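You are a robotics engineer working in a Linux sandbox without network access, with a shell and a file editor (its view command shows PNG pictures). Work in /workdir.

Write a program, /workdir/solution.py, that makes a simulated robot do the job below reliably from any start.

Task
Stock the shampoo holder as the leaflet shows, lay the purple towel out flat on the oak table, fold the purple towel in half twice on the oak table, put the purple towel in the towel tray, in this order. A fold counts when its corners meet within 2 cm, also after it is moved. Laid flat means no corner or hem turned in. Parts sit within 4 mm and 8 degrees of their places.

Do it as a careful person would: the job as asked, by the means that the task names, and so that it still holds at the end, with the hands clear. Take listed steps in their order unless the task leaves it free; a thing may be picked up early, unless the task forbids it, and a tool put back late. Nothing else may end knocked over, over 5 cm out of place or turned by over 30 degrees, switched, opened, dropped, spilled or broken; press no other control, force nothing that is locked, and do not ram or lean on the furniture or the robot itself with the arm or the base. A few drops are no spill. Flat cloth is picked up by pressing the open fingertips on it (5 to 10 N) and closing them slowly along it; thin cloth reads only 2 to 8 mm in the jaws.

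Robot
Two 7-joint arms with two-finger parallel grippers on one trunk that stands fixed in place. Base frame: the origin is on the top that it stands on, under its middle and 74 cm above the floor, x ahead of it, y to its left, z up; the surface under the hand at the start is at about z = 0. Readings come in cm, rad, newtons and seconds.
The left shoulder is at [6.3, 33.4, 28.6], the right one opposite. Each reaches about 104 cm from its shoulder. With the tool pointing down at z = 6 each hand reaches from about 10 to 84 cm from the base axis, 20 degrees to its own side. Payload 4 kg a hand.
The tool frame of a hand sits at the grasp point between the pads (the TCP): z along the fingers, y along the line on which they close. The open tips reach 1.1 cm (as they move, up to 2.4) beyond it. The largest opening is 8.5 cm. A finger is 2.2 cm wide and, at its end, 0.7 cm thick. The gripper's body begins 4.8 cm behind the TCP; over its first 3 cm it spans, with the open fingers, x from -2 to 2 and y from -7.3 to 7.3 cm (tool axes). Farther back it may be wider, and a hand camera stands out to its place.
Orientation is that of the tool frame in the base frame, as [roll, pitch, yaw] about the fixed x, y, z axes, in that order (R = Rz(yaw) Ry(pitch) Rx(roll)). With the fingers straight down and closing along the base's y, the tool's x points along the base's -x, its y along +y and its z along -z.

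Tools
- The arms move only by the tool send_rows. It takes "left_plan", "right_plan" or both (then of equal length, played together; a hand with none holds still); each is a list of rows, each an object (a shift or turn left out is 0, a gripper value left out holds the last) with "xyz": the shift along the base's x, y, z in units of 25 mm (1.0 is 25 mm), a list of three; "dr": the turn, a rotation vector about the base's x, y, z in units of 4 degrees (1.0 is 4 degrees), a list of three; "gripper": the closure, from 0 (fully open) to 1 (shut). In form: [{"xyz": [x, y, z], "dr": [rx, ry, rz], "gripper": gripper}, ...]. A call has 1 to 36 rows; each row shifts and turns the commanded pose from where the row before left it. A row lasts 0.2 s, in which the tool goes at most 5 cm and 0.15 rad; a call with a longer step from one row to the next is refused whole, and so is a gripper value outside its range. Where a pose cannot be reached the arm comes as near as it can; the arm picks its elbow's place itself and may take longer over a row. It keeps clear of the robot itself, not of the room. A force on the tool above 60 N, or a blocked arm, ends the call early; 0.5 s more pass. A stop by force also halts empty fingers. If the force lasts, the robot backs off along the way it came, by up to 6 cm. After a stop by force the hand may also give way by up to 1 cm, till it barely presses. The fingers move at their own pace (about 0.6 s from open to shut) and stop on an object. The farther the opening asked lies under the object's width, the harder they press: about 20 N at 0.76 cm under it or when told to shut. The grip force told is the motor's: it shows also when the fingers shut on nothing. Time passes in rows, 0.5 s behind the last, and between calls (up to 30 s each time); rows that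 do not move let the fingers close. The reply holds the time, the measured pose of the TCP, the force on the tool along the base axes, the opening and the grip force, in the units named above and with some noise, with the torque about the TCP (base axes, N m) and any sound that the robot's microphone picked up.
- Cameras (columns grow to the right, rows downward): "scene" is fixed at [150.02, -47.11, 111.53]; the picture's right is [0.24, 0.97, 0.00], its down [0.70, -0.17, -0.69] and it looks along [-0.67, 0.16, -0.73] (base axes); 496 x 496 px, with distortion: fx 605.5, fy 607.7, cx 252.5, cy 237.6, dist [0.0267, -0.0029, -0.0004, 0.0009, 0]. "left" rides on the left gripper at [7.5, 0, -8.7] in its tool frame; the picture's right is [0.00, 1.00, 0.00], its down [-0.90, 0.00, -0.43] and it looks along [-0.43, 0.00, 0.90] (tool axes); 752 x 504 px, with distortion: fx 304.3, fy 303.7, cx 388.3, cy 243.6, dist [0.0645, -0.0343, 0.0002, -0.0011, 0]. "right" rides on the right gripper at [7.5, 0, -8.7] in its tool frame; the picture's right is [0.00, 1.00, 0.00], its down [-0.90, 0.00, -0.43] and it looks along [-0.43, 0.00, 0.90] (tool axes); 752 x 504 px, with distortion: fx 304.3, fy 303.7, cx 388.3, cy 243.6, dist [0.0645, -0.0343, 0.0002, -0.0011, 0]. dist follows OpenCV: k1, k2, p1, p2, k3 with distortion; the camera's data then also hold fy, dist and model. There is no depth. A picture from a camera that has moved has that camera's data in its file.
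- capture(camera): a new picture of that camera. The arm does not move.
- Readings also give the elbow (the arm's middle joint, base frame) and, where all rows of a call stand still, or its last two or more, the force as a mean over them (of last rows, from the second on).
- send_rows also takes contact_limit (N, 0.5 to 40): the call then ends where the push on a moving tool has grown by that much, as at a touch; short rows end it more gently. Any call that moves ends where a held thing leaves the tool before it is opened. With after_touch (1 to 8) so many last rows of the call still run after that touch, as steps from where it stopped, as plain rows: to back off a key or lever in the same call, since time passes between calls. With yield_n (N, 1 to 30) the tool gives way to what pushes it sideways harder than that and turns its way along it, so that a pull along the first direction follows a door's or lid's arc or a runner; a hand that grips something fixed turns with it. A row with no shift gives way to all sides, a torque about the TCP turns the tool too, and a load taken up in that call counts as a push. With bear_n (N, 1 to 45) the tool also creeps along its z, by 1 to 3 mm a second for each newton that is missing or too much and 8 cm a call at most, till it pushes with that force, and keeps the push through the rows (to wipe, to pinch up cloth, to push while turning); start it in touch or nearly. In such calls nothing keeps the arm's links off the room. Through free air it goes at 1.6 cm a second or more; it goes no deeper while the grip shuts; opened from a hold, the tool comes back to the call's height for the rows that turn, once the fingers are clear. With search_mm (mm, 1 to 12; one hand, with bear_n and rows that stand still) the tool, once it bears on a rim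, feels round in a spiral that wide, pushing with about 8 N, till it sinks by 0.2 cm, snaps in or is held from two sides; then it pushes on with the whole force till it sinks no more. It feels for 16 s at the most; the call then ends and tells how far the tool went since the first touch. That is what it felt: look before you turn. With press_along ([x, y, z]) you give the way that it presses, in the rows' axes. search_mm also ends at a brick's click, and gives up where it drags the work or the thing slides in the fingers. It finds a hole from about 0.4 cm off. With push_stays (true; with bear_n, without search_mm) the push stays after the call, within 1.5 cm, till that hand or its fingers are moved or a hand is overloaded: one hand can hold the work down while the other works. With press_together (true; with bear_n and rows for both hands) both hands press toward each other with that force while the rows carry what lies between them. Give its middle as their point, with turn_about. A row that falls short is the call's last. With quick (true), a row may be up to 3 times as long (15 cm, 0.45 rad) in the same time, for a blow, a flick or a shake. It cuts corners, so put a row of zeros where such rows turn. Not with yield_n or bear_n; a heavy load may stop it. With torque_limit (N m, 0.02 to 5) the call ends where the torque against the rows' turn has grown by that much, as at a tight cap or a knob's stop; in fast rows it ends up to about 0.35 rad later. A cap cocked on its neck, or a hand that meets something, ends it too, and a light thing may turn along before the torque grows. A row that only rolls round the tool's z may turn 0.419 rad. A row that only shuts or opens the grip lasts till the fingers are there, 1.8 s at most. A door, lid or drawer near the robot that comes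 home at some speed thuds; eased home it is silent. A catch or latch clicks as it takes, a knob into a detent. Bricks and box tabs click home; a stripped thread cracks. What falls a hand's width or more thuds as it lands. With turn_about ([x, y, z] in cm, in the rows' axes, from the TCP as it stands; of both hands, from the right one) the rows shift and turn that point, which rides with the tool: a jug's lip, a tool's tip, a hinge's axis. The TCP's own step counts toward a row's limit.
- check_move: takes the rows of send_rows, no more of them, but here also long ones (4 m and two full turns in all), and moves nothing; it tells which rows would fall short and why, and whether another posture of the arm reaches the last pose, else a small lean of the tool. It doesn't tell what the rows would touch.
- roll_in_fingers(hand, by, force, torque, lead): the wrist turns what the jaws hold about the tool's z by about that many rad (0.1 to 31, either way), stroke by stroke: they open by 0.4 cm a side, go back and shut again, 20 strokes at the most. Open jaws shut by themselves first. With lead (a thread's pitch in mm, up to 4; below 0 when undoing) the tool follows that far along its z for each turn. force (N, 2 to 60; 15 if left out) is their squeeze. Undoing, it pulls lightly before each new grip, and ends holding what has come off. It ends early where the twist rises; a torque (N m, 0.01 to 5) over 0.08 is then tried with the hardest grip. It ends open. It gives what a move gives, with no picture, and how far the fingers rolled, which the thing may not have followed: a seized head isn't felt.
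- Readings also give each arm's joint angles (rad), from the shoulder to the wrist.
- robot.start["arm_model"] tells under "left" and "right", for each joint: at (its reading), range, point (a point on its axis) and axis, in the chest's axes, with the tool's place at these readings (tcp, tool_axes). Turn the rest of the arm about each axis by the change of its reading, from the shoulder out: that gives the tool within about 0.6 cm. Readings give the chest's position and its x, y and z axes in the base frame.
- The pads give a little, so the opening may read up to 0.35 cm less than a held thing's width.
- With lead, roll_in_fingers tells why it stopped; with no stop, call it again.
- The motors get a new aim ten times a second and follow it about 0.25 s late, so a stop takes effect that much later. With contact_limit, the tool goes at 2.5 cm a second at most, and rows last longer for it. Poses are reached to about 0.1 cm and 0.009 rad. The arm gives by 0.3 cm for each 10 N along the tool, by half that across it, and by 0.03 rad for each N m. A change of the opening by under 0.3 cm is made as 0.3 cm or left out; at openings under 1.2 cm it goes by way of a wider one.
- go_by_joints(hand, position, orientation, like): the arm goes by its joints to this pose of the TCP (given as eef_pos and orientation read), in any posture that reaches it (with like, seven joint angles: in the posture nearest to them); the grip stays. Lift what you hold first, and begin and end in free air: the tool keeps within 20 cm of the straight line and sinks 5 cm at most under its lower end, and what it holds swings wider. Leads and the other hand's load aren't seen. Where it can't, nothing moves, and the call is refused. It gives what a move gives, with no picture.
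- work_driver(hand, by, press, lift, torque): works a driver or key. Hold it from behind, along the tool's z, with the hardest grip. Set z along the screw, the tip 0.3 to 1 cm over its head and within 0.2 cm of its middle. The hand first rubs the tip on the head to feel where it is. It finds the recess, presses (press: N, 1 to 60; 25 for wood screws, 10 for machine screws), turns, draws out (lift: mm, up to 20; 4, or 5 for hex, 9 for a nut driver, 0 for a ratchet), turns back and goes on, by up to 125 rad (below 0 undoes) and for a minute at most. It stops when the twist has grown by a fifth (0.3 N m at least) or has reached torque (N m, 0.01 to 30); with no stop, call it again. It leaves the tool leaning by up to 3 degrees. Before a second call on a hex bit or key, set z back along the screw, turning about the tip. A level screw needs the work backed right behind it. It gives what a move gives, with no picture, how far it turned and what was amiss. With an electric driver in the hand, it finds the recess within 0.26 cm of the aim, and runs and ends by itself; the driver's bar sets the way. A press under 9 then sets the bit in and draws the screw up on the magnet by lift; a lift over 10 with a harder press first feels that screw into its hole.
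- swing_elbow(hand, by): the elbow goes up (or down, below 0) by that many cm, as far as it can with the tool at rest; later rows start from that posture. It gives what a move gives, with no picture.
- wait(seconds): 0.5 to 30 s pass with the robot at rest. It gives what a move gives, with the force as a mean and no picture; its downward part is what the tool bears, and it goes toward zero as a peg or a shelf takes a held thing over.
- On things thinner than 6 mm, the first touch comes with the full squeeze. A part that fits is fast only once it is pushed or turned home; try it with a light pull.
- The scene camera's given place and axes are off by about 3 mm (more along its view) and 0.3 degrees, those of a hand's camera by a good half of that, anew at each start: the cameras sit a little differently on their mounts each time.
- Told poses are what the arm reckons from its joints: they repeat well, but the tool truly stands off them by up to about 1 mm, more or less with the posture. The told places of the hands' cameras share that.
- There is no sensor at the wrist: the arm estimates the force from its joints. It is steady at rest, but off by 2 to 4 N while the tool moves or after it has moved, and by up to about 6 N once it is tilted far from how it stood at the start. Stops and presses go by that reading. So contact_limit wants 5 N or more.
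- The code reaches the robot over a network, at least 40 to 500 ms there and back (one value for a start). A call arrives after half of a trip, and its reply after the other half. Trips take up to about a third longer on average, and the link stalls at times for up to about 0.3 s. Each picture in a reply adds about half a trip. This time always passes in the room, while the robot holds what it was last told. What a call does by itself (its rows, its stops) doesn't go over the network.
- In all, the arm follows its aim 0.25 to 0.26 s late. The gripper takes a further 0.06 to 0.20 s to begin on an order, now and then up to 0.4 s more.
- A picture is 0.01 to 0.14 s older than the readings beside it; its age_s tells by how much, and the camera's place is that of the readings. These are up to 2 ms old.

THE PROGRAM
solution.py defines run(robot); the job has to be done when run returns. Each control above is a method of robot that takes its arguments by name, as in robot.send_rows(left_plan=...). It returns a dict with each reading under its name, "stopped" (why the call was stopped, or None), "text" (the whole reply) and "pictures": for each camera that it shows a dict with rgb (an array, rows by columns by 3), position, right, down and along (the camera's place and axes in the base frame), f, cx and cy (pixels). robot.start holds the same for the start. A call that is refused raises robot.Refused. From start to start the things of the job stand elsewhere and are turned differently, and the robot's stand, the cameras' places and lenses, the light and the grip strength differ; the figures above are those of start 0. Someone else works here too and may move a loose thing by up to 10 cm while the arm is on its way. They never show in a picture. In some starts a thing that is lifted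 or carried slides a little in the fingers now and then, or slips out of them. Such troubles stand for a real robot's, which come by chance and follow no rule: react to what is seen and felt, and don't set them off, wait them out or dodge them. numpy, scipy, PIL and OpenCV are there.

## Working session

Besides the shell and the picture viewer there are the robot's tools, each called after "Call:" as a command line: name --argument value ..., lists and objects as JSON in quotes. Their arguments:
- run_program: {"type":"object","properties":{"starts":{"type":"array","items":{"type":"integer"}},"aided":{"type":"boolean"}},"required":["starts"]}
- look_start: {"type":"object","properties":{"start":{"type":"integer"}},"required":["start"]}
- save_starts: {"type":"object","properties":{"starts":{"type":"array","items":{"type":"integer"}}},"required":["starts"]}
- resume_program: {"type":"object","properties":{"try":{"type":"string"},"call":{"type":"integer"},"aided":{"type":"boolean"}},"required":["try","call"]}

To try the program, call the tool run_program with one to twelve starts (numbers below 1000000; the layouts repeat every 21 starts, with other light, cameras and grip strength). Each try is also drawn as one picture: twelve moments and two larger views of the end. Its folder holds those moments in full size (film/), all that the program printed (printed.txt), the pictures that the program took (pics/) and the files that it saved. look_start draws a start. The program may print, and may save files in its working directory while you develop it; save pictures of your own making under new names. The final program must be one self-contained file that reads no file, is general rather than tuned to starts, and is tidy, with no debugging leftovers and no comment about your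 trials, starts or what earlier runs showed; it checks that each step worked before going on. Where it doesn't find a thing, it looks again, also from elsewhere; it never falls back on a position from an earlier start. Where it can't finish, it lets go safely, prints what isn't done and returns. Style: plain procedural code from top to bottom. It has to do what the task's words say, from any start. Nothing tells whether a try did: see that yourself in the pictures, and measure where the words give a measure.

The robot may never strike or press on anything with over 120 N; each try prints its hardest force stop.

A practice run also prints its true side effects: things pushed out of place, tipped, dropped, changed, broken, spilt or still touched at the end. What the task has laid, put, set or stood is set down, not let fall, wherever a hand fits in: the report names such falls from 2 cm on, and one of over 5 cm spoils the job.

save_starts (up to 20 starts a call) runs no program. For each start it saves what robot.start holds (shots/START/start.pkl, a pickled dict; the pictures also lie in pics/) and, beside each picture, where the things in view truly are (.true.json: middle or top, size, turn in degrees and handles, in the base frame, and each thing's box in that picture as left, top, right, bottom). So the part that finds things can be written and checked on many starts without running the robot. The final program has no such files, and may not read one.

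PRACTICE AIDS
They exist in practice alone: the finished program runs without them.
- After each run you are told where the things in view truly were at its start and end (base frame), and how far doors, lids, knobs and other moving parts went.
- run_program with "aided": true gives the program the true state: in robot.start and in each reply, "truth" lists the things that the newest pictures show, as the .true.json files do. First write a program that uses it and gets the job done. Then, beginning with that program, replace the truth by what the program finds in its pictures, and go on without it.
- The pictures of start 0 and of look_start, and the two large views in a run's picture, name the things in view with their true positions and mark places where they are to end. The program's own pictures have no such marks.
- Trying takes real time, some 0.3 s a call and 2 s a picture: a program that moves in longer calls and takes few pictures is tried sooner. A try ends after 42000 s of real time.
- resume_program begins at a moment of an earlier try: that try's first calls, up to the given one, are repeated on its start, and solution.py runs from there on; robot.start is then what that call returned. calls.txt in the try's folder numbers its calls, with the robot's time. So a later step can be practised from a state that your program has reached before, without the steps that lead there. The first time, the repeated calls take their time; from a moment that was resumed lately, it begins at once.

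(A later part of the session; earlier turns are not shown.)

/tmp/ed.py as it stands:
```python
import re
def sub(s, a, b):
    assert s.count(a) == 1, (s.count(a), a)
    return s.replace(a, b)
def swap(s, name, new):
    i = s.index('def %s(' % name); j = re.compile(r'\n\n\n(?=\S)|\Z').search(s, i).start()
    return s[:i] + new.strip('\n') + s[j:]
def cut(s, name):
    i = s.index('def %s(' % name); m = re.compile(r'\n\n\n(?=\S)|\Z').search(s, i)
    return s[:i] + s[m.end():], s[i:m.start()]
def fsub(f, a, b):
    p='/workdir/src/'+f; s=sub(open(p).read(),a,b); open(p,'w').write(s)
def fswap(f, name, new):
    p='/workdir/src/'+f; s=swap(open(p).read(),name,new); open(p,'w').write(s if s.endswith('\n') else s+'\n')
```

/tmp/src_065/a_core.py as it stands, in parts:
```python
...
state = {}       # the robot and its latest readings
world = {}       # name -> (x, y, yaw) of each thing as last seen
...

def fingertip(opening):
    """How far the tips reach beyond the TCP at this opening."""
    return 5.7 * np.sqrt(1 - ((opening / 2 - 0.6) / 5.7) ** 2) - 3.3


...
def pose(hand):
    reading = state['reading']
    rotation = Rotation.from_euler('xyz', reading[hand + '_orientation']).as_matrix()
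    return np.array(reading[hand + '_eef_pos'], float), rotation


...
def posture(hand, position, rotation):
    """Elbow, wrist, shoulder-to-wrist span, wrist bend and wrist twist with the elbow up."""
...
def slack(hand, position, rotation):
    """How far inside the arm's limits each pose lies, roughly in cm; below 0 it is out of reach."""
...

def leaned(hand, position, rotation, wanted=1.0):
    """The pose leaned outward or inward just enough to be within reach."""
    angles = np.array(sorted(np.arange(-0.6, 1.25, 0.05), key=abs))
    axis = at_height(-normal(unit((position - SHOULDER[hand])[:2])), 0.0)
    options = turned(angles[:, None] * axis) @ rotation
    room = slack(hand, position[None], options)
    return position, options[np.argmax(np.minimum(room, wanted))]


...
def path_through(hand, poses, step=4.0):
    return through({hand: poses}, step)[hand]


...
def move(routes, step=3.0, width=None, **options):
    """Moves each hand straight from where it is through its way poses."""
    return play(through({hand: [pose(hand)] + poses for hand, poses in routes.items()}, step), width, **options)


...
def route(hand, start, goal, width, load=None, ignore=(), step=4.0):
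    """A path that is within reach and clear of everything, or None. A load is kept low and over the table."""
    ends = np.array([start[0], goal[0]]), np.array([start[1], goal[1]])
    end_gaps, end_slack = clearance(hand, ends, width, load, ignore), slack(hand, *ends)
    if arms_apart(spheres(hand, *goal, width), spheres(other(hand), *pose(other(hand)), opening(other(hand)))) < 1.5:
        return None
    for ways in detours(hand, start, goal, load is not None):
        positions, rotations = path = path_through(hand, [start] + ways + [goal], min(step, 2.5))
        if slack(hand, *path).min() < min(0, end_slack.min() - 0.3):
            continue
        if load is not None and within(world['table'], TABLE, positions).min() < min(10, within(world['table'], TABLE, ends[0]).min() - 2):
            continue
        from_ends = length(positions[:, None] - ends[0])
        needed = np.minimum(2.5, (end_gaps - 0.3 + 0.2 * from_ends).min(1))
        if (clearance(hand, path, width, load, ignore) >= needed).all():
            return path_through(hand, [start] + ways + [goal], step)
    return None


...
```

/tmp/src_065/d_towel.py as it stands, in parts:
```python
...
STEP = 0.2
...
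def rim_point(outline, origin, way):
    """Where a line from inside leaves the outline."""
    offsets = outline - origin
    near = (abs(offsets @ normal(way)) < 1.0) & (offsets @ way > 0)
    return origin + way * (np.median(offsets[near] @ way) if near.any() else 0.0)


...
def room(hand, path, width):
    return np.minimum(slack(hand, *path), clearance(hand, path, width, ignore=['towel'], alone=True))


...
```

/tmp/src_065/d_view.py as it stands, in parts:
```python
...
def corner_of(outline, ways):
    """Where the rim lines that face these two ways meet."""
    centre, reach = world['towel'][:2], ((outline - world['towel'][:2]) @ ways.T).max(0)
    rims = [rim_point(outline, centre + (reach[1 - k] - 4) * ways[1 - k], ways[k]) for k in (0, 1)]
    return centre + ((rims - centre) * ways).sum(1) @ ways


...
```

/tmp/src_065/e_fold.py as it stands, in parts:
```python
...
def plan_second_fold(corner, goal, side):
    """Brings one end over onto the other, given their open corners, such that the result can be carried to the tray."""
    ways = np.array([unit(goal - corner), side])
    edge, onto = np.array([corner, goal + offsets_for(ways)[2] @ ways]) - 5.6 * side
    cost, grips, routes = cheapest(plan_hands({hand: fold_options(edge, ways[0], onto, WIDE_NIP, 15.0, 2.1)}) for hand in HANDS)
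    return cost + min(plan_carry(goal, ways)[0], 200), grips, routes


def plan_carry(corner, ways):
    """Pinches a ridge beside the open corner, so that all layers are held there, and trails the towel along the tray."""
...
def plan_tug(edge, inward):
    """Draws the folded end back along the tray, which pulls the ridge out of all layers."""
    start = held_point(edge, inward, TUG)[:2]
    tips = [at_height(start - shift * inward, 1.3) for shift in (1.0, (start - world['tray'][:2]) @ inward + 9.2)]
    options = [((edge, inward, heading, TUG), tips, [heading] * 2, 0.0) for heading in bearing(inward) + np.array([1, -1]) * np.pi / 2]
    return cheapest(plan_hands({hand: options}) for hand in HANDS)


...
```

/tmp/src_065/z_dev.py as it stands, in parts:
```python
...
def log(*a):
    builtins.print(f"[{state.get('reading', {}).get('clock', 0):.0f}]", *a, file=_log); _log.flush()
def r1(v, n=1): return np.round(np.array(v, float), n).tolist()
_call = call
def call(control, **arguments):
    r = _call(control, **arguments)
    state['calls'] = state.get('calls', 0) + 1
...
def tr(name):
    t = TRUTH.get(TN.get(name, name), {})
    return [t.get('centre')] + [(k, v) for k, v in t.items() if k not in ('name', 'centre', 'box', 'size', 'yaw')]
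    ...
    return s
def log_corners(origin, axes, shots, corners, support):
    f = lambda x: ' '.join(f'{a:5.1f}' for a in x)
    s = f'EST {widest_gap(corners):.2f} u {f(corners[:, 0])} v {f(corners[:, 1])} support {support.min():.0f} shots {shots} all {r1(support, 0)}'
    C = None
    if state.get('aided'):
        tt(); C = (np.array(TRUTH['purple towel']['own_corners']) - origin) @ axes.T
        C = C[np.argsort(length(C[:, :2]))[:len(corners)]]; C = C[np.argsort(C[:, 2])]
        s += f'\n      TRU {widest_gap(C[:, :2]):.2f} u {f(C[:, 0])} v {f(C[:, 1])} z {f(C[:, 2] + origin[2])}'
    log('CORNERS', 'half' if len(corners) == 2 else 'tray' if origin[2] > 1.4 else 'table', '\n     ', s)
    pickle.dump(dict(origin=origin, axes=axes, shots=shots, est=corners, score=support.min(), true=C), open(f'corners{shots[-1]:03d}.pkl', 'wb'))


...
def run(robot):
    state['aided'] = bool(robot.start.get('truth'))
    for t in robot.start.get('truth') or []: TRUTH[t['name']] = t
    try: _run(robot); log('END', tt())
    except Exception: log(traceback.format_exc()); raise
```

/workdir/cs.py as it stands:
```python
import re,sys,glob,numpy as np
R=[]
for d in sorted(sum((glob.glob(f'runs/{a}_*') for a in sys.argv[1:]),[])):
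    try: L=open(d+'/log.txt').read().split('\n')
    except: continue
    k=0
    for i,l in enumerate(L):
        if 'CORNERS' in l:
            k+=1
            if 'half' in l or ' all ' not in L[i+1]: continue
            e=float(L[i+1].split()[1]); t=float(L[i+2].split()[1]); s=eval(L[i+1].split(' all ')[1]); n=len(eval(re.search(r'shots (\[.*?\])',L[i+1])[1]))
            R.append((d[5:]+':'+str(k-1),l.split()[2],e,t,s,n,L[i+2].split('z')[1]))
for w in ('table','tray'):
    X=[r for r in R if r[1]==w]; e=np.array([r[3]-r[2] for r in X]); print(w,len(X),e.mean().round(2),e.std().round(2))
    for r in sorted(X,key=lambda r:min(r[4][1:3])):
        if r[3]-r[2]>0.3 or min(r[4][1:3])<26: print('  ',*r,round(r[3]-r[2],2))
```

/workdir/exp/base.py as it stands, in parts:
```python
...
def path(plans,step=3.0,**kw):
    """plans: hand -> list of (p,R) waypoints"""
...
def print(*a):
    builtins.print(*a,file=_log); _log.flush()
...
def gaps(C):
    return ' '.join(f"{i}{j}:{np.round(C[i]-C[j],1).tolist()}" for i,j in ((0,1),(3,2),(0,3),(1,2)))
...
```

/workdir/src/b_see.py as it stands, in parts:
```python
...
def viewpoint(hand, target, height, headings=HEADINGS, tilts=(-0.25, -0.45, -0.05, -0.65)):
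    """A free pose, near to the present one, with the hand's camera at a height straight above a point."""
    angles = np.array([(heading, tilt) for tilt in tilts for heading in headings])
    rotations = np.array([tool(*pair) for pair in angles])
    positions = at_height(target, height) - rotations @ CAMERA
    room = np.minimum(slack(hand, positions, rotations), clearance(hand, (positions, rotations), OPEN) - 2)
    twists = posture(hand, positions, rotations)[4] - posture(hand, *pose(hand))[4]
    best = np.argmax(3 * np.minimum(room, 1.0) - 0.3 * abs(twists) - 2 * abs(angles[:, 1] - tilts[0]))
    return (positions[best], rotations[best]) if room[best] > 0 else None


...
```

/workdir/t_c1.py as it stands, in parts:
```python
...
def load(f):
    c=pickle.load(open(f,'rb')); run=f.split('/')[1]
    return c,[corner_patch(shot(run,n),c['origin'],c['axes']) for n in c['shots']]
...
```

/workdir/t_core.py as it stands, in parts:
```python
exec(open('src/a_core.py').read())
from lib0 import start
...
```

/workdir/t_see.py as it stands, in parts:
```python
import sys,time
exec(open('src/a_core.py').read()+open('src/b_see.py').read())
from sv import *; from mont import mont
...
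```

```bash
cd /workdir; python3 cs.py 065; cat src/d_towel.py
```

```text
table 27 0.07 0.3
   065_start217:0 table 1.44 1.57 [34.0, 10.0, 82.0, 96.0] 5    0.3   0.8   1.5   2.4 0.13
   065_start229:0 table 1.13 1.63 [78.0, 23.0, 13.0, 57.0] 5    0.5   0.7   1.3   2.0 0.5
   065_start218:0 table 1.87 1.92 [72.0, 14.0, 68.0, 24.0] 5    0.4   1.0   1.2   1.9 0.05
   065_start221:3 table 2.71 2.56 [153.0, 14.0, 42.0, 68.0] 5    0.3   1.3   1.3   1.5 -0.15
   065_start223:0 table 2.34 2.13 [144.0, 15.0, 66.0, 93.0] 5    0.3   0.9   1.4   2.5 -0.21
   065_start218:2 table 1.38 1.24 [68.0, 16.0, 52.0, 70.0] 5    0.3   0.9   1.5   2.0 -0.14
   065_start214:1 table 0.92 2.21 [50.0, 18.0, 38.0, 79.0] 5    0.3   1.1   1.6   2.8 1.29
   065_start212:2 table 1.41 1.42 [108.0, 21.0, 81.0, 61.0] 5    0.3   1.1   1.7   2.7 0.01
   065_start227:0 table 1.88 2.3 [0.0, 105.0, 43.0, 54.0] 5    0.8   1.1   1.4   1.8 0.42
tray 43 0.14 0.31
   065_start222:2 tray 2.12 2.33 [65.0, 5.0, 89.0, 63.0] 5    0.7   1.2   1.6   2.4 0.21
   065_start212:1 tray 3.26 3.77 [19.0, 6.0, 88.0, 8.0] 5    0.7   1.5   2.0   2.4 0.51
   065_start212:4 tray 2.28 2.25 [61.0, 7.0, 32.0, 159.0] 5    0.7   1.4   2.0   2.5 -0.03
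   065_start226:1 tray 1.96 2.06 [89.0, 10.0, 93.0, 55.0] 5    0.7   1.4   1.8   2.5 0.1
   065_start217:7 tray 1.38 1.46 [85.0, 13.0, 82.0, 70.0] 4    0.9   1.4   1.9   2.5 0.08
   065_start223:3 tray 2.78 2.83 [81.0, 16.0, 91.0, 81.0] 5    0.7   1.3   1.5   2.5 0.05
   065_start217:6 tray 1.94 2.15 [58.0, 17.0, 65.0, 68.0] 4    1.0   1.5   2.1   2.4 0.21
   065_start212:3 tray 1.62 1.73 [195.0, 19.0, 34.0, 125.0] 5    0.7   1.5   2.0   2.6 0.11
   065_start221:2 tray 0.88 1.0 [109.0, 24.0, 148.0, 70.0] 5    0.8   1.3   1.9   2.6 0.12
   065_start214:2 tray 1.37 2.4 [33.0, 36.0, 41.0, 52.0] 4    1.2   2.0   2.4   2.8 1.03
   065_start214:3 tray 1.33 2.51 [21.0, 43.0, 39.0, 74.0] 4    1.2   2.0   2.4   2.8 1.18
   065_start214:4 tray 1.01 2.25 [21.0, 50.0, 41.0, 64.0] 5    1.1   1.8   2.4   3.0 1.24
   065_start227:2 tray 1.54 1.89 [53.0, 120.0, 58.0, 33.0] 5    0.8   1.4   1.9   2.5 0.35


# ---------------------------------------------------------------- seeing the towel

TOWEL = np.array([43.5, 26.0])
STEP = 0.2


def footprint(views, around, height):
    """The outline of the largest purple patch, anticlockwise in even steps, and its points at which no view sees on."""
    fine = 0.15
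    cells = around[:2] + np.stack(np.meshgrid(*[np.arange(-48, 48, fine)] * 2), -1)
    purple, known = np.zeros((2, *cells.shape[:2]))
    for view in views[::-1]:
        values, seen = sample(view, 'purple', at_height(cells, height))
        purple, known = np.where(seen > 0, values, purple), np.maximum(known, seen)
    mask = cv2.morphologyEx((purple > 0.5).astype(np.uint8), cv2.MORPH_OPEN, np.ones((3, 3)))
    mask = cv2.morphologyEx(mask, cv2.MORPH_CLOSE, cv2.getStructuringElement(cv2.MORPH_ELLIPSE, (9, 9)))
    contours = cv2.findContours(mask, cv2.RETR_EXTERNAL, cv2.CHAIN_APPROX_NONE)[0]
    if max(map(cv2.contourArea, contours), default=0) * fine ** 2 < 15:
        return None, None
    columns, rows = max(contours, key=cv2.contourArea)[::-1, 0].T
    hidden = ndimage.minimum_filter(known, 7, mode='constant')[rows, columns] == 0
    points = ndimage.gaussian_filter1d(cells[rows, columns], 1.5, axis=0, mode='wrap')
    points = np.vstack([points, points[:1]])
    run = np.r_[0, np.cumsum(length(np.diff(points, axis=0)))]
    outline = np.stack([np.interp(np.arange(0, run[-1], STEP), run, axis) for axis in points.T], -1)
    return outline, cells[rows, columns][hidden]


def box_of(outline):
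    """The place, with x along the long side, and the size of the smallest rectangle round an outline."""
    centre, size, angle = cv2.minAreaRect(outline.astype(np.float32))
    return np.r_[centre, np.radians(angle) + (size[0] < size[1]) * np.pi / 2], np.sort(size)[::-1]


def area(outline):
    return cv2.contourArea(outline.astype(np.float32))


def note_towel(place, size):
    world['towel'] = np.array(place, float)
    blocks['towel'] = [(*place, *np.maximum(size / 2 - 2, 0), 2.0, 3.0)]


def spot_towel(views):
    """Notes roughly where the towel lies, from views of the whole table."""
    patches, count = ndimage.label((from_above(views, 'purple', 1.5)[0] > 0.7) & (within(world['table'], TABLE) > 0))
    if count == 0:
        raise Trouble('the towel was not found')
    note_towel(*box_of(GRID[patches == 1 + np.argmax(np.bincount(patches.ravel())[1:])]))


def observe_towel(height=0.4):
    """Looks at the towel from above till its whole outline is seen, and returns that."""
    views, target = [], world['towel']
    for _ in range(7):
        views.append(without(look_over(target, world['towel'][2] + np.pi / 2), ['leaflet'] + list(PARTS)))
        outline, hidden = footprint(views, world['towel'], height)
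        if outline is None:
            spot_towel(tour(0.15))
            views, target = [], world['towel']
        elif len(hidden) > 3 and len(views) < 4:
            target = hidden[random.integers(len(hidden))]
        else:
            note_towel(*box_of(outline))
            log('towel', r1(world['towel'], 2), r1(box_of(outline)[1], 2), 'area', r1(area(outline) / TOWEL.prod(), 3), len(views), tt())
            return outline
    raise Trouble('the towel was not found')


def find_tips(outline):
    """The outline's convex tips, each as (likeness to a true corner, index, point, directions of its two edges)."""
    index, legs = np.arange(len(outline)), []
    for steps in (np.arange(3, 21), -np.arange(3, 21)):
        points = outline[(index[:, None] + steps) % len(outline)]
        middle = points.mean(1)
        along = unit(points[:, 9:].mean(1) - points[:, :9].mean(1))
        legs.append((middle, along, ((points - middle[:, None]) * normal(along)[:, None]).sum(-1).std(1)))
    (first, ahead, rough), (second, behind, uneven) = legs
    angles = bearing(behind) - bearing(ahead)
    angles %= 2 * np.pi
    crossing = first + ahead * (((second - first) * normal(behind)).sum(-1) / np.minimum(-np.sin(angles), -0.2))[:, None]
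    blunt = length(crossing - outline)
    flaws = ((angles - np.pi / 2) / 0.35) ** 2 + (rough ** 2 + uneven ** 2) / 0.15 ** 2 + (blunt / 0.7) ** 2
    flaws[angles > 2.6] = np.inf
    best = index[(flaws == ndimage.minimum_filter1d(flaws, 31, mode='wrap')) & np.isfinite(flaws)]
    return [(1 / (1 + flaws[i] / 2), i, crossing[i] if blunt[i] < 0.8 else outline[i], (ahead[i], behind[i])) for i in best]


def flat_corners(outline):
    """The four corners, anticlockwise and beginning with a long edge, if the towel lies flat; else None."""
    tips = sorted(find_tips(outline), key=lambda tip: -tip[0])[:4]
    if len(tips) < 4 or tips[-1][0] < 0.5 or area(outline) < 0.96 * TOWEL.prod():
        return None
    corners = np.array([tip[2] for tip in sorted(tips, key=lambda tip: tip[1])])
    corners = np.roll(corners, int(length(corners[1] - corners[0]) < length(corners[2] - corners[1])), 0)
    sides = length(np.roll(corners, -1, 0) - corners).reshape(2, 2)
    skew = length(corners[2] - corners[0]) - length(corners[3] - corners[1])
    log('flat?', r1(sides, 2), r1(skew, 2), r1([tip[0] for tip in tips], 2))
    return corners if (abs(sides - TOWEL) < (1.5, 1.0)).all() and abs(skew) < 2.0 else None


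def rim_point(outline, origin, way):
    """Where a line from inside leaves the outline."""
    offsets = outline - origin
    near = (abs(offsets @ normal(way)) < 1.0) & (offsets @ way > 0)
    return origin + way * (np.median(offsets[near] @ way) if near.any() else 0.0)


# ---------------------------------------------------------------- handling cloth

# Ways to take an edge: the opening, the finger that stays (1 inner, -1 outer) and how far inside the edge it stands,
# the height that the lower finger aims for, how much higher the inner finger is, the most roll spent on that, the
# closing per row, the least reading of a good grip, the roll at letting go, the height of the edge, and the cost of a tilt.
NIP = dict(width=4.0, stays=1, pin=3.5, depth=-0.1, step=0.19, roll=0.08, pace=1.0, least=0.1, ending=0.0, top=0.4, tilt=8)
WIDE_NIP = dict(width=6.0, stays=1, pin=5.2, depth=-0.2, step=0.7, roll=0.3, pace=0.6, least=0.6, ending=-0.6, top=0.4, tilt=50)
RIDGE = dict(width=8.0, stays=-1, pin=1.3, depth=1.1, step=0.0, roll=0.0, pace=0.5, least=1.5, ending=0.0, top=1.6, tilt=30)
TUG = dict(width=5.5, stays=1, pin=4.8, depth=-0.15, step=1.3, roll=0.3, pace=0.6, least=0.7, ending=0.3, top=1.5, tilt=15)
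PEEL = dict(width=5.0, stays=1, pin=4.5, depth=1.6, step=0.0, roll=0.0, pace=1.0, least=0.1, ending=0.0, top=1.6, tilt=8)
INSET = 1.8
LEANS = np.array([(tilt, roll) for tilt in np.arange(-5, 6) * 0.2 for roll in np.arange(-4, 5) * 0.2])
LEANED = np.array([tool(0.0, *lean) for lean in LEANS])


def room(hand, path, width):
    return np.minimum(slack(hand, *path), clearance(hand, path, width, ignore=['towel'], alone=True))


def tightness(gap):
    """What it costs to have little room; it rises steeply where there is none."""
    return 0.5 * np.maximum(3 - gap, 0) + 10 * np.maximum(0.5 - gap, 0)


def held_point(edge, inward, style):
    """Where the shut fingertips are after taking an edge."""
    in_tray = within(world['tray'], TRAY, edge) > 0
    return at_height(edge + (style['pin'] - 0.3 * style['stays']) * inward, 0.4 + 0.5 * in_tray)


def lean_along(hand, grip, tips, headings):
    """Poses that take the fingertips from a grip through points, leaning as little as reach and room allow; their cost."""
    edge, inward, heading, style = grip
    rotations = turned(np.r_[heading, headings][:, None] * UP)[:, None] @ LEANED
    tips = np.vstack([held_point(edge, inward, style), tips])
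    positions = at_tip(tips[:, None], rotations)
    costs = tightness(room(hand, (positions, rotations), 4.0)) + length(LEANS)
    opened = at_tip(tips[0] - at_height(inward, 0.0) * style['stays'] * (style['width'] / 2 - 0.3), rotations[0], style['width'])
    side = np.sign(inward @ normal(direction(heading)))
    costs[0] += tightness(room(hand, (opened, rotations[0]), style['width'])) + style['tilt'] * LEANS[:, 0] ** 2
    costs[0] += 1000 * (abs(LEANS[:, 1] - side * style['roll']) > 0.11)
    costs[-1] += 4 * LEANS[:, 0] ** 2 + 30 * (LEANS[:, 1] - side * style['ending']) ** 2
    changes = length(LEANS[:, None] - LEANS)
    _, wrists, _, _, twists = posture(hand, positions, rotations)
    spins, turns = bearing(wrists - SHOULDER[hand]) + twists, abs(wrap(np.diff(np.r_[heading, headings])))
    total, origins = costs[0], []
    for k, distance in enumerate(length(np.diff(tips, axis=0))):
        long_way_round = (abs(spins[k + 1] - spins[k, :, None]) > np.pi) & (turns[k] < 1.5)
        options = total[:, None] + 30 * changes ** 2 / (distance + 1) + 50 * long_way_round
        origins.append(options.argmin(0))
        total = options.min(0) + costs[k + 1]
    chosen = [total.argmin()]
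    for origin in origins[::-1]:
        chosen.insert(0, origin[chosen[0]])
    return [(positions[k, s], rotations[k, s]) for k, s in enumerate(chosen)], total.min()


def plan_hands(options):
    """The cheapest of the options for each hand, as (cost, grips, routes); the cost is infinite if it does not work.

    An option is (grip, fingertip points, headings, own cost), and a grip is (edge point, inward way, heading, style)."""
    choices = [[(hand, grip, *lean_along(hand, grip, tips, headings), extra) for grip, tips, headings, extra in own]
               for hand, own in options.items()]
    combinations = sorted(itertools.product(*choices), key=lambda picks: sum(pick[3] + pick[4] for pick in picks))
    for picks in combinations[:4]:
        routes = {hand: poses for hand, _, poses, _, _ in picks}
        paths = through(routes, 2.5)
        gaps = [room(hand, paths[hand], 1.0).min() for hand in paths]
        gaps += [room(hand, routes[hand][0], grip[3]['width']) for hand, grip, *_ in picks]
        if len(paths) == 2:
            gaps.append(arms_apart(*[spheres(hand, *paths[hand], 3.0) for hand in paths]).min() - 3)
        if min(gaps) > -0.3:
            return sum(pick[3] + pick[4] for pick in picks), {pick[0]: pick[1] for pick in picks}, routes
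    return np.inf, None, None


def cheapest(plans):
    return min(plans, key=lambda plan: plan[0], default=(np.inf, None, None))


def pinch(hand, grip, rotation):
    """Takes an edge: one fingertip presses on the cloth and stays, the other slides in along the table."""
    edge, inward, heading, style = grip
    width = style['width']
    floor = held_point(edge, inward, style)[2] - 0.4
    upright_jaws = tool(heading, np.arctan2(-rotation[2, 0], -rotation[2, 2]))

    def fingers(gap, height):
        roll, gap = min(style['step'] / (gap + 0.7), style['roll']), max(gap, 0.6)
        rotation = turned(-roll * at_height(normal(inward), 0.0)) @ upright_jaws
        middle = edge + inward * (style['pin'] - style['stays'] * gap / 2 * np.cos(roll))
        return at_tip(at_height(middle, floor + height), rotation, gap), rotation

    travel(hand, fingers(width, 7.0), width)
    steps = np.arange(-2.0, 2.0, 0.05)
    purple, seen = sample(look(hand), 'purple', at_height(edge + steps[:, None] * inward, floor + style['top']))
    shift = steps[np.argmax(np.cumsum((0.5 - purple) * seen))]
    log('pinch', hand, r1(edge), r1(inward, 2), 'tilt', r1(np.arcsin(rotation[2, 0]), 2), 'shift', r1(shift, 2), r1(seen.mean(), 2))
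    if seen.all():
        if abs(shift) > 1.8:
            raise Trouble('the towel is not where it was')
        edge = edge + shift * inward
    depth = style['depth']
    move({hand: [fingers(width, 5.0)]})
    if not move({hand: [fingers(width, depth + 1.4)]}, 0.5, contact_limit=12):
        depth += max(pose(hand)[0][2] - fingers(width, depth)[0][2] - 0.3, 0)
    gaps = np.r_[[width] * 4, np.linspace(width, 0, int(width / style['pace']) + 2)[1:], 0, 0, 0]
    heights = depth + np.r_[0.7, 0.3, np.zeros(len(gaps) - 3), 0.8]
    done = play({hand: [np.array(part) for part in zip(*map(fingers, gaps, heights))]}, gaps)
    log('   shut', done, r1(depth, 2), opening(hand), r1(force(hand)))
    if not done or opening(hand) < style['least']:
        raise Trouble('the towel is not in the fingers')


def take_towel(grips, routes):
    if grips is None:
        raise Trouble('the towel cannot be reached where it lies')
    for hand in HANDS:
        if hand not in grips or contorted(hand):
            park(hand)
    for hand in sorted(grips, key=lambda hand: length(pose(hand)[0][:2] - world['towel'][:2])):
        pinch(hand, grips[hand], routes[hand][0][1])


def carry_towel(routes, step=2.0):
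    if not move(routes, step) or min(opening(hand) for hand in routes) < 0.1:
        raise Trouble('the towel slipped')


def release_towel(hands, width):
    log('   laid', [opening(hand) for hand in hands], tt())
    paths = {}
    for hand in hands:
        position, rotation = pose(hand)
        rise = (width - 1) / 2 * abs(rotation[2, 1]) * UP
        away = unit(UP - rotation[:, 2])
        steps = np.array([0.4 * rise, 0.8 * rise, rise, rise] + [rise + gone * away for gone in (1.5, 4, 7, 10)])
        paths[hand] = position + steps, np.repeat(rotation[None], len(steps), 0)
    play(paths, np.r_[0.4 * width, 0.7 * width, [width] * 6])


def set_towel_down():
    """After a mishap: lowers whatever the hands may still hold till it touches, and lets go."""
    hands = [hand for hand in HANDS if opening(hand) < 2.2]
    holding = [hand for hand in hands if opening(hand) > 0.1]
    for hand in hands:
        if hand not in holding:
            set_opening([hand], 3.0)
    for hand in holding:
        position, rotation = pose(hand)
        spots = position[:2] + np.linspace(0, 1, 6)[:, None] * (world['spread'][:2] - position[:2])
        lows = [leaned(hand, at_height(spot, 7.0), tool(heading_of(rotation))) for spot in spots]
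        low = max(lows, key=lambda low: min(room(hand, low, 5.0), clearance(hand, low, 5.0, ignore=['towel']), 3.0))
        if position[2] > 8:
            travel(hand, low, ignore=['towel'], step=2.0)
        world['towel'][:2] = pose(hand)[0][:2]
        release_towel([hand], 5.0)


# ---------------------------------------------------------------- laying the towel out

def hands_for(first, second):
    """Which hand takes which of two points, so that the arms do not cross."""
    middle = (first + second) / 2
    return HANDS if (first - second) @ normal(unit(middle)) > 0 else HANDS[::-1]


def choose_spread():
    """A place for the flat towel that is clear of everything, with both long edges within reach of both hands."""
    rim = polygon_outline(at_height(rectangle(TOWEL), 0.0), 3.0)(None)[0]
    rim = np.vstack([rim, at_height(rectangle(TOWEL), 0.0), 0.5 * rim])
    boxes = stand_boxes() + [box for name in blocks if name != 'towel' for box in blocks[name]]
    tilts = np.arange(-4, 5) * 0.2
    jaws = np.array([tool(flip, tilt) for flip in (0, np.pi) for tilt in tilts])

    def cost(place):
        points = placed(place, rim)
        margin = min(box_distance(points, boxes).min(), within(world['table'], TABLE, points).min() + 1)
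        if margin < 0:
            return 1000 - margin
        corners = placed(place, rectangle(TOWEL - (2 * INSET, 4.0)))
        rotations = turned(place[2] * UP) @ jaws
        edges = []
        for ends in (corners[:2], corners[2:]):
            total, arms = 0.0, []
            for hand, end in zip(hands_for(*ends), ends):
                positions = at_tip(at_height(end, 0.4), rotations)
                costs = tightness(room(hand, (positions, rotations), 5.0) - 1) + 8 * np.tile(tilts, 2) ** 2
                total += costs.min()
                arms.append(spheres(hand, positions[costs.argmin()], rotations[costs.argmin()], 5.0))
            edges.append(total + tightness(arms_apart(*arms) - 6))
        return 2 * tightness(margin - 1.5) + min(edges) + 0.5 * max(edges)

    table = world['table']
    places = [np.r_[placed(table, random.uniform(-0.5, 0.5, 2) * (np.array(TABLE) - TOWEL[1])), random.uniform(0, np.pi)]
              for _ in range(1500)]
    ranked = sorted((cost(place), *place) for place in places)
    for scatter in (4.0, 2.5, 1.5, 1.0):
        places = np.repeat(np.array(ranked[:12])[:, 1:], 10, 0) + random.normal(0, scatter, (120, 3)) * (1, 1, 0.04)
        ranked = sorted(ranked[:12] + [(cost(place), *place) for place in places])
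    log('spread', r1(ranked[0], 2))
    world['spread'] = np.array(ranked[0][1:])


def corner_grips(tip, toward, style):
    """The two ways round in which a hand can take a corner by the edge that runs most nearly toward a point."""
    _, _, point, legs = tip
    along, beside = sorted(legs, key=lambda leg: -leg @ (toward - point))
    inward = normal(along) * np.sign(normal(along) @ beside)
    sharp = max(along @ beside, 0) / max(inward @ beside, 0.5)
    edge = point + along * (INSET + sharp * style['pin'] / 2)
    return [(edge, inward, bearing(along) + flip, style) for flip in (0, np.pi)]


def plan_lay(first, second, way):
    """Takes two corners and lays the towel down on its place, moving one way across it."""
    centre, pair = world['spread'][:2], np.array([first[2], second[2]])
    across = way * normal(direction(world['spread'][2]))
    ends = placed(world['spread'], [(TOWEL[0] / 2 - INSET, 0), (INSET - TOWEL[0] / 2, 0)])
    hands = hands_for(*pair)
    ends = ends if hands_for(*ends) == hands else ends[::-1]
    span = min(length(pair[0] - pair[1]) - 2 * INSET, TOWEL[0] - 2 * INSET - 3)
    swing = wrap(bearing(ends[0] - ends[1]) - bearing(pair[0] - pair[1]))
    options = {}
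    for hand, tip, partner, end, side in zip(hands, (first, second), pair[::-1], ends, (1, -1)):
        options[hand] = []
        for grip in corner_grips(tip, partner, NIP):
            heading = grip[2] + swing
            heading += wrap(2 * (world['spread'][2] - heading)) / 2
            start, line = centre - 15.5 * across, bearing(pair[0] - pair[1])
            tips = [at_height(held_point(*grip[:2], NIP), 8.0)]
            tips += [at_height(pair.mean(0) + share * (start - pair.mean(0)) + side * span / 2 * direction(line + share * swing), z)
                     for share, z in ((0.15, 24), (0.6, 29), (1.0, 29))]
            tips += [at_height(end + shift * across, z) for shift, z in ((-15.5, 29), (-12.3, 22.3), (-2.3, 12.6), (7.2, 3.6), (10.4, 0.9))]
            headings = grip[2] + (heading - grip[2]) * np.r_[0, 0.15, 0.6, np.ones(6)]
            options[hand].append((grip, tips, headings, 0.0))
    return plan_hands(options)


def lay_by_two(grips, routes):
    """Hangs the towel by two corners, pulls the edge between them taut and lays it down."""
    take_towel(grips, routes)
    carry_towel({hand: poses[1:5] for hand, poses in routes.items()}, 2.5)
    outward = {hand: unit(at_height(routes[hand][5][0] - routes[other(hand)][5][0], 0.0)) for hand in HANDS}
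    log('   hang', [r1(force(hand)) for hand in HANDS], tt())
    free = move({hand: [(routes[hand][5][0] + 0.8 * outward[hand], routes[hand][5][1])] for hand in HANDS}, 0.3, contact_limit=6)
    log('   taut', free, r1(length(pose('left')[0] - pose('right')[0])), [r1(force(hand)) for hand in HANDS], tt())
    lack = {hand: ((routes[hand][5][0] - pose(hand)[0]) @ outward[hand] + 0.4) * outward[hand] for hand in HANDS}
    carry_towel({hand: [(position - lack[hand], rotation) for position, rotation in routes[hand][5:]] for hand in HANDS})
    state['lays'].append(np.array([pose(hand)[0][:2] for hand in HANDS]))
    release_towel(HANDS, 5.5)
    note_towel(world['spread'], TOWEL)


def plan_drag(tip, outline, hand, way, style=NIP):
    """Lifts the towel by one tip till it hangs free, and trails it out along its place."""
    along, middle = way * direction(world['spread'][2]), outline.mean(0)
    tips = [at_height(tip[2], 9.0), at_height((tip[2] + middle) / 2, 28.0), at_height(middle, 49.0)]
    tips += [at_height(world['spread'][:2] + shift * along, z) for shift, z in ((-21, 49), (-14, 37), (11, 10), (22, 1.1))]
    options = []
    for grip in [grip for leg in tip[3] for grip in corner_grips(tip, tip[2] + leg, style)]:
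        heading = grip[2] + bearing(along) - bearing(-tip[3][0] - tip[3][1])
        options.append((grip, tips, [grip[2]] * 3 + [heading] * 4, 0.0))
    return plan_hands({hand: options})


def lay_by_one(grips, routes):
    take_towel(grips, routes)
    carry_towel({hand: poses[1:] for hand, poses in routes.items()}, 2.5)
    release_towel(list(grips), 5.5)
    note_towel(world['spread'], TOWEL)
    state['lays'] = []


def pair_worth(first, second, outline):
    """How much it promises to hang the towel by two tips: most for the ends of a long edge, then for any far apart."""
    gap, steps = length(first[2] - second[2]), abs(first[1] - second[1])
    straight = min(steps, len(outline) - steps) * STEP < 1.08 * gap
    if not TOWEL[1] + 4 < gap < TOWEL[0] + 2:
        return 0.0
    corners = first[0] * second[0] * (1.3 if straight and gap > TOWEL[0] - 8 else 1.0)
    return corners + 0.15 * gap / TOWEL[0]


def open_further(outline):
    """One step toward a flat towel: by a long edge if one shows, else by the best tip.

    The longer its area has stayed the same, the more the choice is left to chance."""
    tips = find_tips(outline)
    log('tips', [(r1(tip[0], 2), r1(tip[2])) for tip in tips])
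    share = area(outline) / TOWEL.prod()
    state['shares'] = [before for before in state['shares'] if abs(before - share) < 0.07] + [share]
    doubt, pairs = min(0.1 * (len(state['shares']) - 1), 0.5), []
    for pair in itertools.combinations(tips, 2) if share > (0.4 if len(state['lays']) < 3 else 0.8) else ():
        repeats = sum(all(length(held - tip[2]).min() < 7 for tip in pair) for held in state['lays'][-2:]) - (share > 0.8)
        pairs.append((pair_worth(*pair, outline) * random.lognormal(0, doubt) * 0.4 ** max(repeats, 0), pair))
    pairs = sorted((pair for pair in pairs if pair[0] > 0.1), key=lambda pair: -pair[0])[:4]
    plan = cheapest((cost - 25 * worth, grips, routes) for worth, pair in pairs
                    for cost, grips, routes in (plan_lay(*pair, way) for way in (1, -1)))
    log('pairs', [(r1(worth, 2), r1(pair[0][2]), r1(pair[1][2])) for worth, pair in pairs], r1(plan[0]))
    if plan[1] and random.random() > doubt - 0.2:
        return lay_by_two(*plan[1:])
    tips = sorted(((tip[0] * random.lognormal(0, doubt), tip) for tip in tips), key=lambda tip: -tip[0])
    for some in (tips[:2], tips[2:]):
        plan = cheapest((cost - 40 * worth, grips, routes) for worth, tip in some for hand in HANDS
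                        for cost, grips, routes in (plan_drag(tip, outline, hand, way) for way in (1, -1)))
        log('drag', r1(plan[0]))
        if plan[1]:
            return lay_by_one(*plan[1:])
    raise Trouble('no part of the towel is within reach')
```

```bash
cd /workdir; grep -h -A1 "CORNERS tray" runs/059*/log.txt runs/065*/log.txt | grep " all " | sed 's/.*all \[//; s/,.*//' | sort -n | tr '\n' ' '; echo; cat > t_mv.py <<'E'
import glob,pickle,numpy as np
n=0
for d in sorted(glob.glob('runs/0[2-6]*')):
    S=sorted(glob.glob(d+'/shot*.pkl'))
    if len(S)<12: continue
    try: a,b=[pickle.load(open(s,'rb'))['truth'] for s in (S[0],S[-1])]
    except Exception: continue
    n+=1
    for k in a:
        if k in b and 'centre' in a[k] and not any(w in k for w in ('bottle','tub','brush','purple')) and a[k]['centre']:
            m=np.linalg.norm(np.subtract(a[k]['centre'],b[k]['centre']))
            if m>0.9: print(d,k,round(m,1),a[k].get('yaw'),b[k].get('yaw'))
print(n,list(a))
E
python3 t_mv.py | tail -40
```

```text
19.0 19.0 20.0 20.0 21.0 21.0 22.0 23.0 25.0 30.0 33.0 35.0 37.0 39.0 40.0 41.0 44.0 44.0 48.0 48.0 50.0 53.0 54.0 55.0 56.0 56.0 58.0 58.0 59.0 61.0 65.0 67.0 69.0 70.0 72.0 78.0 78.0 79.0 80.0 81.0 81.0 85.0 85.0 89.0 104.0 105.0 106.0 109.0 113.0 114.0 118.0 120.0 122.0 129.0 135.0 139.0 140.0 152.0 153.0 193.0 195.0 
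runs/022_start70 shampoo holder leaflet 1.9 136.0 137.0
runs/027_start124 shampoo holder leaflet 1.0 87.0 84.0
runs/059_start191 shampoo holder leaflet 0.9 92.0 90.0
174 ['shampoo holder', 'small shampoo bottle', 'small rinse bottle', 'scalp tonic bottle', 'small mask tub', 'scalp brush', 'purple towel', 'oak table', 'towel tray', 'shampoo holder leaflet']
```

```bash
cd /workdir; grep -h -A2 "CORNERS tray" runs/059*/log.txt runs/065*/log.txt | grep -A1 " all \[\(1[0-9]\|2[0-9]\|3[0-5]\)\.0" | sed 's/shots \[[^]]*\]//' | grep -v '^--'
```

```text
      EST 2.53 u  -0.0   1.5   0.8  -0.9 v  -0.0  -0.3   0.4   0.4 support 19  all [19.0, 72.0, 133.0, 65.0]
      TRU 2.66 u   0.0   1.6   0.9  -1.0 v  -0.3  -0.4   0.2   0.3 z   0.7   1.4   1.8   2.4
      EST 1.79 u   0.2   1.4   0.3  -0.1 v  -0.2  -0.3   0.5   0.6 support 20  all [20.0, 110.0, 91.0, 71.0]
      TRU 2.01 u   0.2   1.4   0.3  -0.5 v  -0.4  -0.4   0.3   0.4 z   0.7   1.4   1.8   2.5
      EST 1.62 u   1.2   1.3   1.0  -0.0 v  -0.7   0.1   0.5   0.4 support 30  all [30.0, 64.0, 110.0, 54.0]
      TRU 1.58 u   1.4   1.4   1.2   0.0 v  -0.4   0.2   0.6   0.4 z   0.7   1.3   1.8   2.4
      EST 1.29 u   1.4   1.4   1.1   0.2 v  -0.3   0.3   0.7   0.2 support 35  all [35.0, 58.0, 118.0, 63.0]
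      TRU 1.25 u   1.4   1.4   1.2   0.3 v  -0.2   0.4   0.8   0.2 z   0.7   1.3   1.8   2.5
      EST 3.26 u  -0.2   1.1   1.1  -2.1 v  -0.8  -1.2  -0.9  -0.3 support 6  all [19.0, 6.0, 88.0, 8.0]
      TRU 3.77 u  -0.2   1.0   1.0  -2.5 v  -0.7  -0.9  -0.6   0.7 z   0.7   1.5   2.0   2.4
      EST 1.37 u   1.0   1.4   0.7   0.1 v   0.4   0.3  -0.1   0.5 support 33  all [33.0, 36.0, 41.0, 52.0]
      TRU 2.40 u   1.3   1.4   1.1   0.1 v   0.5  -1.4  -0.1   0.6 z   1.2   2.0   2.4   2.8
      EST 1.33 u   0.9   1.4   1.2   0.3 v   0.1   0.3  -0.4   0.5 support 21  all [21.0, 43.0, 39.0, 74.0]
      TRU 2.51 u   1.4   1.5   1.2   0.4 v   0.4  -1.6  -0.2   0.7 z   1.2   2.0   2.4   2.8
      EST 1.01 u   0.4   1.0   0.8   0.7 v   0.5   0.7  -0.3   0.5 support 21  all [21.0, 50.0, 41.0, 64.0]
      TRU 2.25 u   0.8   1.4   1.4   0.7 v   0.8  -1.4  -0.3   0.8 z   1.1   1.8   2.4   3.0
      EST 1.33 u   0.6   1.1   1.1  -0.0 v  -0.2  -0.1  -0.3   0.4 support 25  all [25.0, 39.0, 39.0, 85.0]
      TRU 1.34 u   0.5   0.9   1.1  -0.1 v  -0.1  -0.4  -0.2   0.3 z   0.8   1.3   2.4   2.5
      EST 1.30 u   0.2   0.8   1.3   0.0 v   0.2   0.9   0.4   0.6 support 20  all [20.0, 80.0, 75.0, 38.0]
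      TRU 1.30 u   0.3   0.8   1.2  -0.1 v   0.2   0.8   0.1   0.3 z   0.7   1.3   1.8   2.4
      EST 1.50 u   0.2   0.9   1.1   0.0 v  -0.6   0.1  -0.4   0.6 support 22  all [22.0, 60.0, 40.0, 94.0]
      TRU 1.70 u   0.4   0.9   1.2  -0.1 v  -0.5  -0.1  -0.6   0.5 z   0.7   1.3   1.8   2.3
      EST 1.07 u   0.1   0.7   1.1   0.0 v   0.4   1.0   0.2   0.3 support 23  all [23.0, 86.0, 63.0, 55.0]
      TRU 1.17 u   0.1   0.6   1.0  -0.1 v   0.3   0.8  -0.0   0.1 z   0.7   1.3   1.8   2.4
```

```bash
cd /workdir; python3 - <<'E'
import sys; sys.path.insert(0,'/tmp')
from ed import *
fsub('d_view.py',"support[0] += 0 if in_tray else 12","support[0] += -12 if in_tray else 12")
fsub('d_view.py','''    """Where the layers' corners lie along the towel's ways, from the lowest layer up, seen from above and from low angles;
    and how much wider than it seems their gap may be. A corner that does not show is taken to lie well behind the others."""''',
'''    """Where the layers' corners lie along the towel's ways, from the lowest up, and how much wider their gap may truly be.

    A corner that does not show is taken to lie well behind the others. The lowest one may be half hidden
    on the table, but has to show clearly in the tray."""''')
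fsub('d_view.py',"    patches, shots = [], []\n","    patches = []\n    shots = []  # dev\n")
fsub('d_view.py',"shots.append(state['shots'])","shots.append(state['shots'])  # dev")
fsub('a_core.py',"        t = state['reading']['clock']\n","")
fsub('a_core.py',"""        log('   elbow', r1(off), r1(posture(hand, *pose(hand))[0] - state['reading'][hand + '_elbow']), r1(state['reading']['clock'] - t))\n""","")
fsub('d_towel.py',"    free = move({hand: [(routes","    move({hand: [(routes")
fsub('d_towel.py',"log('   taut', free, ","log('   taut', ")
fsub('e_fold.py',"""    cost, grips, routes = plan_second_fold(corner_of(outline, ways * [[-1], [1]]), corner_of(outline, ways), ways[1])
    log('plan F2', r1(cost))""","""    _, grips, routes = plan_second_fold(corner_of(outline, ways * [[-1], [1]]), corner_of(outline, ways), ways[1])
    log('plan F2', r1(_))""")
fsub('e_fold.py',"""    cost, grips, routes, ways = plan_carry(corner_of(outline, state['ways']), state['ways'])
    log('plan carry', r1(cost)""","""    _, grips, routes, ways = plan_carry(corner_of(outline, state['ways']), state['ways'])
    log('plan carry', r1(_)""")
fsub('e_fold.py',"""    cost, grips, routes = plan_tug(rim_point(outline, world['towel'][:2], -along), along)
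    log('plan tug', r1(cost))""","""    _, grips, routes = plan_tug(rim_point(outline, world['towel'][:2], -along), along)
    log('plan tug', r1(_))""")
fsub('e_fold.py',"""        except Trouble as trouble:
            log('TROUBLE', trouble)""","""        except Trouble:
            log('TROUBLE', sys.exc_info()[1])""")
fsub('c_stock.py',"""        except Trouble as trouble:
            log('TROUBLE', trouble, name and tr(name))""","""        except Trouble:
            log('TROUBLE', sys.exc_info()[1], name and tr(name))""")
fsub('z_dev.py',"import builtins, pickle,","import builtins, sys, pickle,")
E
cat > strip.py <<'E'
import ast,os,re
src=''.join(open('src/'+f).read() for f in sorted(os.listdir('src')) if f[0] in 'abcde' and f.endswith('.py'))
L=src.split('\n'); drop=set()
for n in ast.walk(ast.parse(src)):
    if isinstance(n,ast.Expr) and isinstance(n.value,ast.Call) and getattr(n.value.func,'id','') in ('log','log_corners'):
        drop|=set(range(n.lineno-1,n.end_lineno))
out='\n'.join(l for i,l in enumerate(L) if i not in drop and not l.endswith('# dev'))
out=re.sub(r'\n+(# -{20})',r'\n\n\n\1',out).rstrip()+'\n'
open('final.py','w').write(out)
tree=ast.parse(out)
# unused names
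import builtins
top={}
for n in tree.body:
    if isinstance(n,(ast.FunctionDef,ast.ClassDef)): top[n.name]=n
    elif isinstance(n,ast.Assign):
        for t in ast.walk(n.targets[0]):
            if isinstance(t,ast.Name): top[t.id]=n
    elif isinstance(n,(ast.Import,ast.ImportFrom)):
        for a in n.names: top[a.asname or a.name]=n
loads={n.id for n in ast.walk(tree) if isinstance(n,ast.Name) and isinstance(n.ctx,ast.Load)}
print('unused top',[k for k in top if k not in loads])
for f in tree.body:
    if isinstance(f,ast.FunctionDef):
        st={n.id for n in ast.walk(f) if isinstance(n,ast.Name) and isinstance(n.ctx,ast.Store)}|{a.arg for a in ast.walk(f) if isinstance(a,ast.arg)}|{n.name for n in ast.walk(f) if isinstance(n,(ast.FunctionDef,ast.ExceptHandler)) and n is not f and n.name}
        ld={n.id for n in ast.walk(f) if isinstance(n,ast.Name) and isinstance(n.ctx,ast.Load)}
        if st-ld-{'_'}: print(f.name,'unused',st-ld-{'_'})
        if ld-st-set(top)-set(dir(builtins)): print(f.name,'UNDEFINED',ld-st-set(top)-set(dir(builtins)))
        if st&set(top): print(f.name,'shadows',st&set(top))
print(len(out.split('\n')),'lines; longest',max(map(len,out.split('\n'))), sum(len(l)>130 for l in out.split('\n')))
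E
python3 strip.py; sed -i "s/mask tub/shampoo bottle/" exp/u4.py; python3 res.py 065_start230 182 exp/u4.py
```

```text
unused top ['force']
fingertip shadows {'opening'}
leaned shadows {'room'}
route unused {'rotations'}
polygon_outline unused {'eye'}
viewpoint shadows {'room'}
footprint shadows {'run'}
2122 lines; longest 146 16
2252 solution.py
own count 100 shot 33
99 181.7 s send_rows
100 181.8 s capture
```

```bash
cd /workdir; python3 - <<'E'
import sys; sys.path.insert(0,'/tmp')
from ed import *
s=open('src/a_core.py').read(); s,f=cut(s,'force'); open('src/a_core.py','w').write(s)
fsub('z_dev.py',"_call = call\n",f+"\n_call = call\n")
fsub('a_core.py',"def fingertip(opening):","def fingertip(width):")
fsub('a_core.py',"((opening / 2 - 0.6)","((width / 2 - 0.6)")
fsub('a_core.py',"""    room = slack(hand, position[None], options)
    return position, options[np.argmax(np.minimum(room, wanted))]""","""    return position, options[np.argmax(np.minimum(slack(hand, position[None], options), 1.0))]""")
fsub('a_core.py',"def leaned(hand, position, rotation, wanted=1.0):","def leaned(hand, position, rotation):")
fsub('a_core.py',"positions, rotations = path = path_through(hand, [start] + ways","positions, _ = path = path_through(hand, [start] + ways")
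fsub('b_see.py',"    room = np.minimum(slack(hand, positions, rotations), clearance","    gaps = np.minimum(slack(hand, positions, rotations), clearance")
fsub('b_see.py',"3 * np.minimum(room, 1.0)","3 * np.minimum(gaps, 1.0)")
fsub('b_see.py',"if room[best] > 0","if gaps[best] > 0")
fsub('d_towel.py',"    run = np.r_[0, np.cumsum","    gone = np.r_[0, np.cumsum")
fsub('d_towel.py',"np.arange(0, run[-1], STEP), run, axis","np.arange(0, gone[-1], STEP), gone, axis")
E
grep -n "leaned(" src/*.py | cut -c1-150; python3 strip.py; awk 'length>132{print FILENAME": "FNR": "length}' final.py | head -20; python3 res.py 065_start230 182 exp/u4.py
```

```text
src/a_core.py:204:def leaned(hand, position, rotation):
src/a_core.py:287:        return leaned(hand, at_height(end[0][:2] + shift, max(height, end[0][2])), end[1])
src/d_towel.py:262:        lows = [leaned(hand, at_height(spot, 7.0), tool(heading_of(rotation))) for spot in spots]
unused top ['run']
polygon_outline unused {'eye'}
2117 lines; longest 146 16
final.py: 312: 139
final.py: 462: 134
final.py: 518: 134
final.py: 809: 134
final.py: 862: 143
final.py: 870: 135
final.py: 1549: 140
final.py: 1639: 133
final.py: 1680: 135
final.py: 1847: 146
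final.py: 1884: 135
final.py: 2057: 137
2249 solution.py
own count 100 shot 33
99 181.7 s send_rows
100 181.8 s capture
```

Call:
resume_program --try "065_start230" --call 100 --aided true

```text
start 230: the program ran to its end; ended at 441 s after 160 calls; force stops 0; side effects: none; picture: runs/066_start230/film.png
truly, at the start (base frame, cm): shampoo holder middle [58.6, -42.7, 1.5], turned 135.0 degrees; small shampoo bottle middle [80.1, -30.1, 5.8], turned -129.0 degrees; small rinse bottle middle [43.5, -26.6, 5.8], turned -66.0 degrees; scalp tonic bottle middle [73.2, -46.7, 5.8], turned -53.0 degrees; small mask tub middle [70.5, -33.2, 2.1], turned 116.0 degrees; scalp brush middle [57.6, -14.4, 2.4], turned 43.0 degrees; purple towel middle [38.8, -11.8, 2.0], its own corners [[40.4, -9.1, 0.3], [49.1, -11.0, 2.8], [48.2, -11.7, 4.3], [25.8, -23.5, 0.8]], 30% lying open; oak table top [28.8, -22.1, 0.0], turned 135.0 degrees; towel tray top [15.9, 16.6, 0.5], turned 135.0 degrees; shampoo holder leaflet middle [37.4, -58.8, 13.3], turned 118.0 degrees; towel tray middle [15.9, 16.6, 1.1], turned 135.0 degrees
truly, at the end (base frame, cm): shampoo holder middle [58.6, -42.7, 1.5], turned 135.0 degrees; small shampoo bottle middle [60.1, -49.5, 6.6], turned -2.0 degrees; small rinse bottle middle [56.0, -45.3, 6.6], turned 24.0 degrees; scalp tonic bottle middle [51.8, -41.1, 6.6], turned -68.0 degrees; small mask tub middle [63.5, -43.5, 2.9], turned -71.0 degrees; scalp brush middle [57.8, -38.1, 3.2], turned -167.0 degrees; purple towel middle [38.8, -11.8, 2.0], its own corners [[40.4, -9.1, 0.3], [49.1, -11.0, 2.8], [48.2, -11.7, 4.3], [25.8, -23.5, 0.8]], 30% lying open; oak table top [28.8, -22.1, 0.0], turned 135.0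 degrees; towel tray top [15.9, 16.6, 0.5], turned 135.0 degrees; shampoo holder leaflet middle [37.4, -58.8, 13.3], turned 118.0 degrees
```

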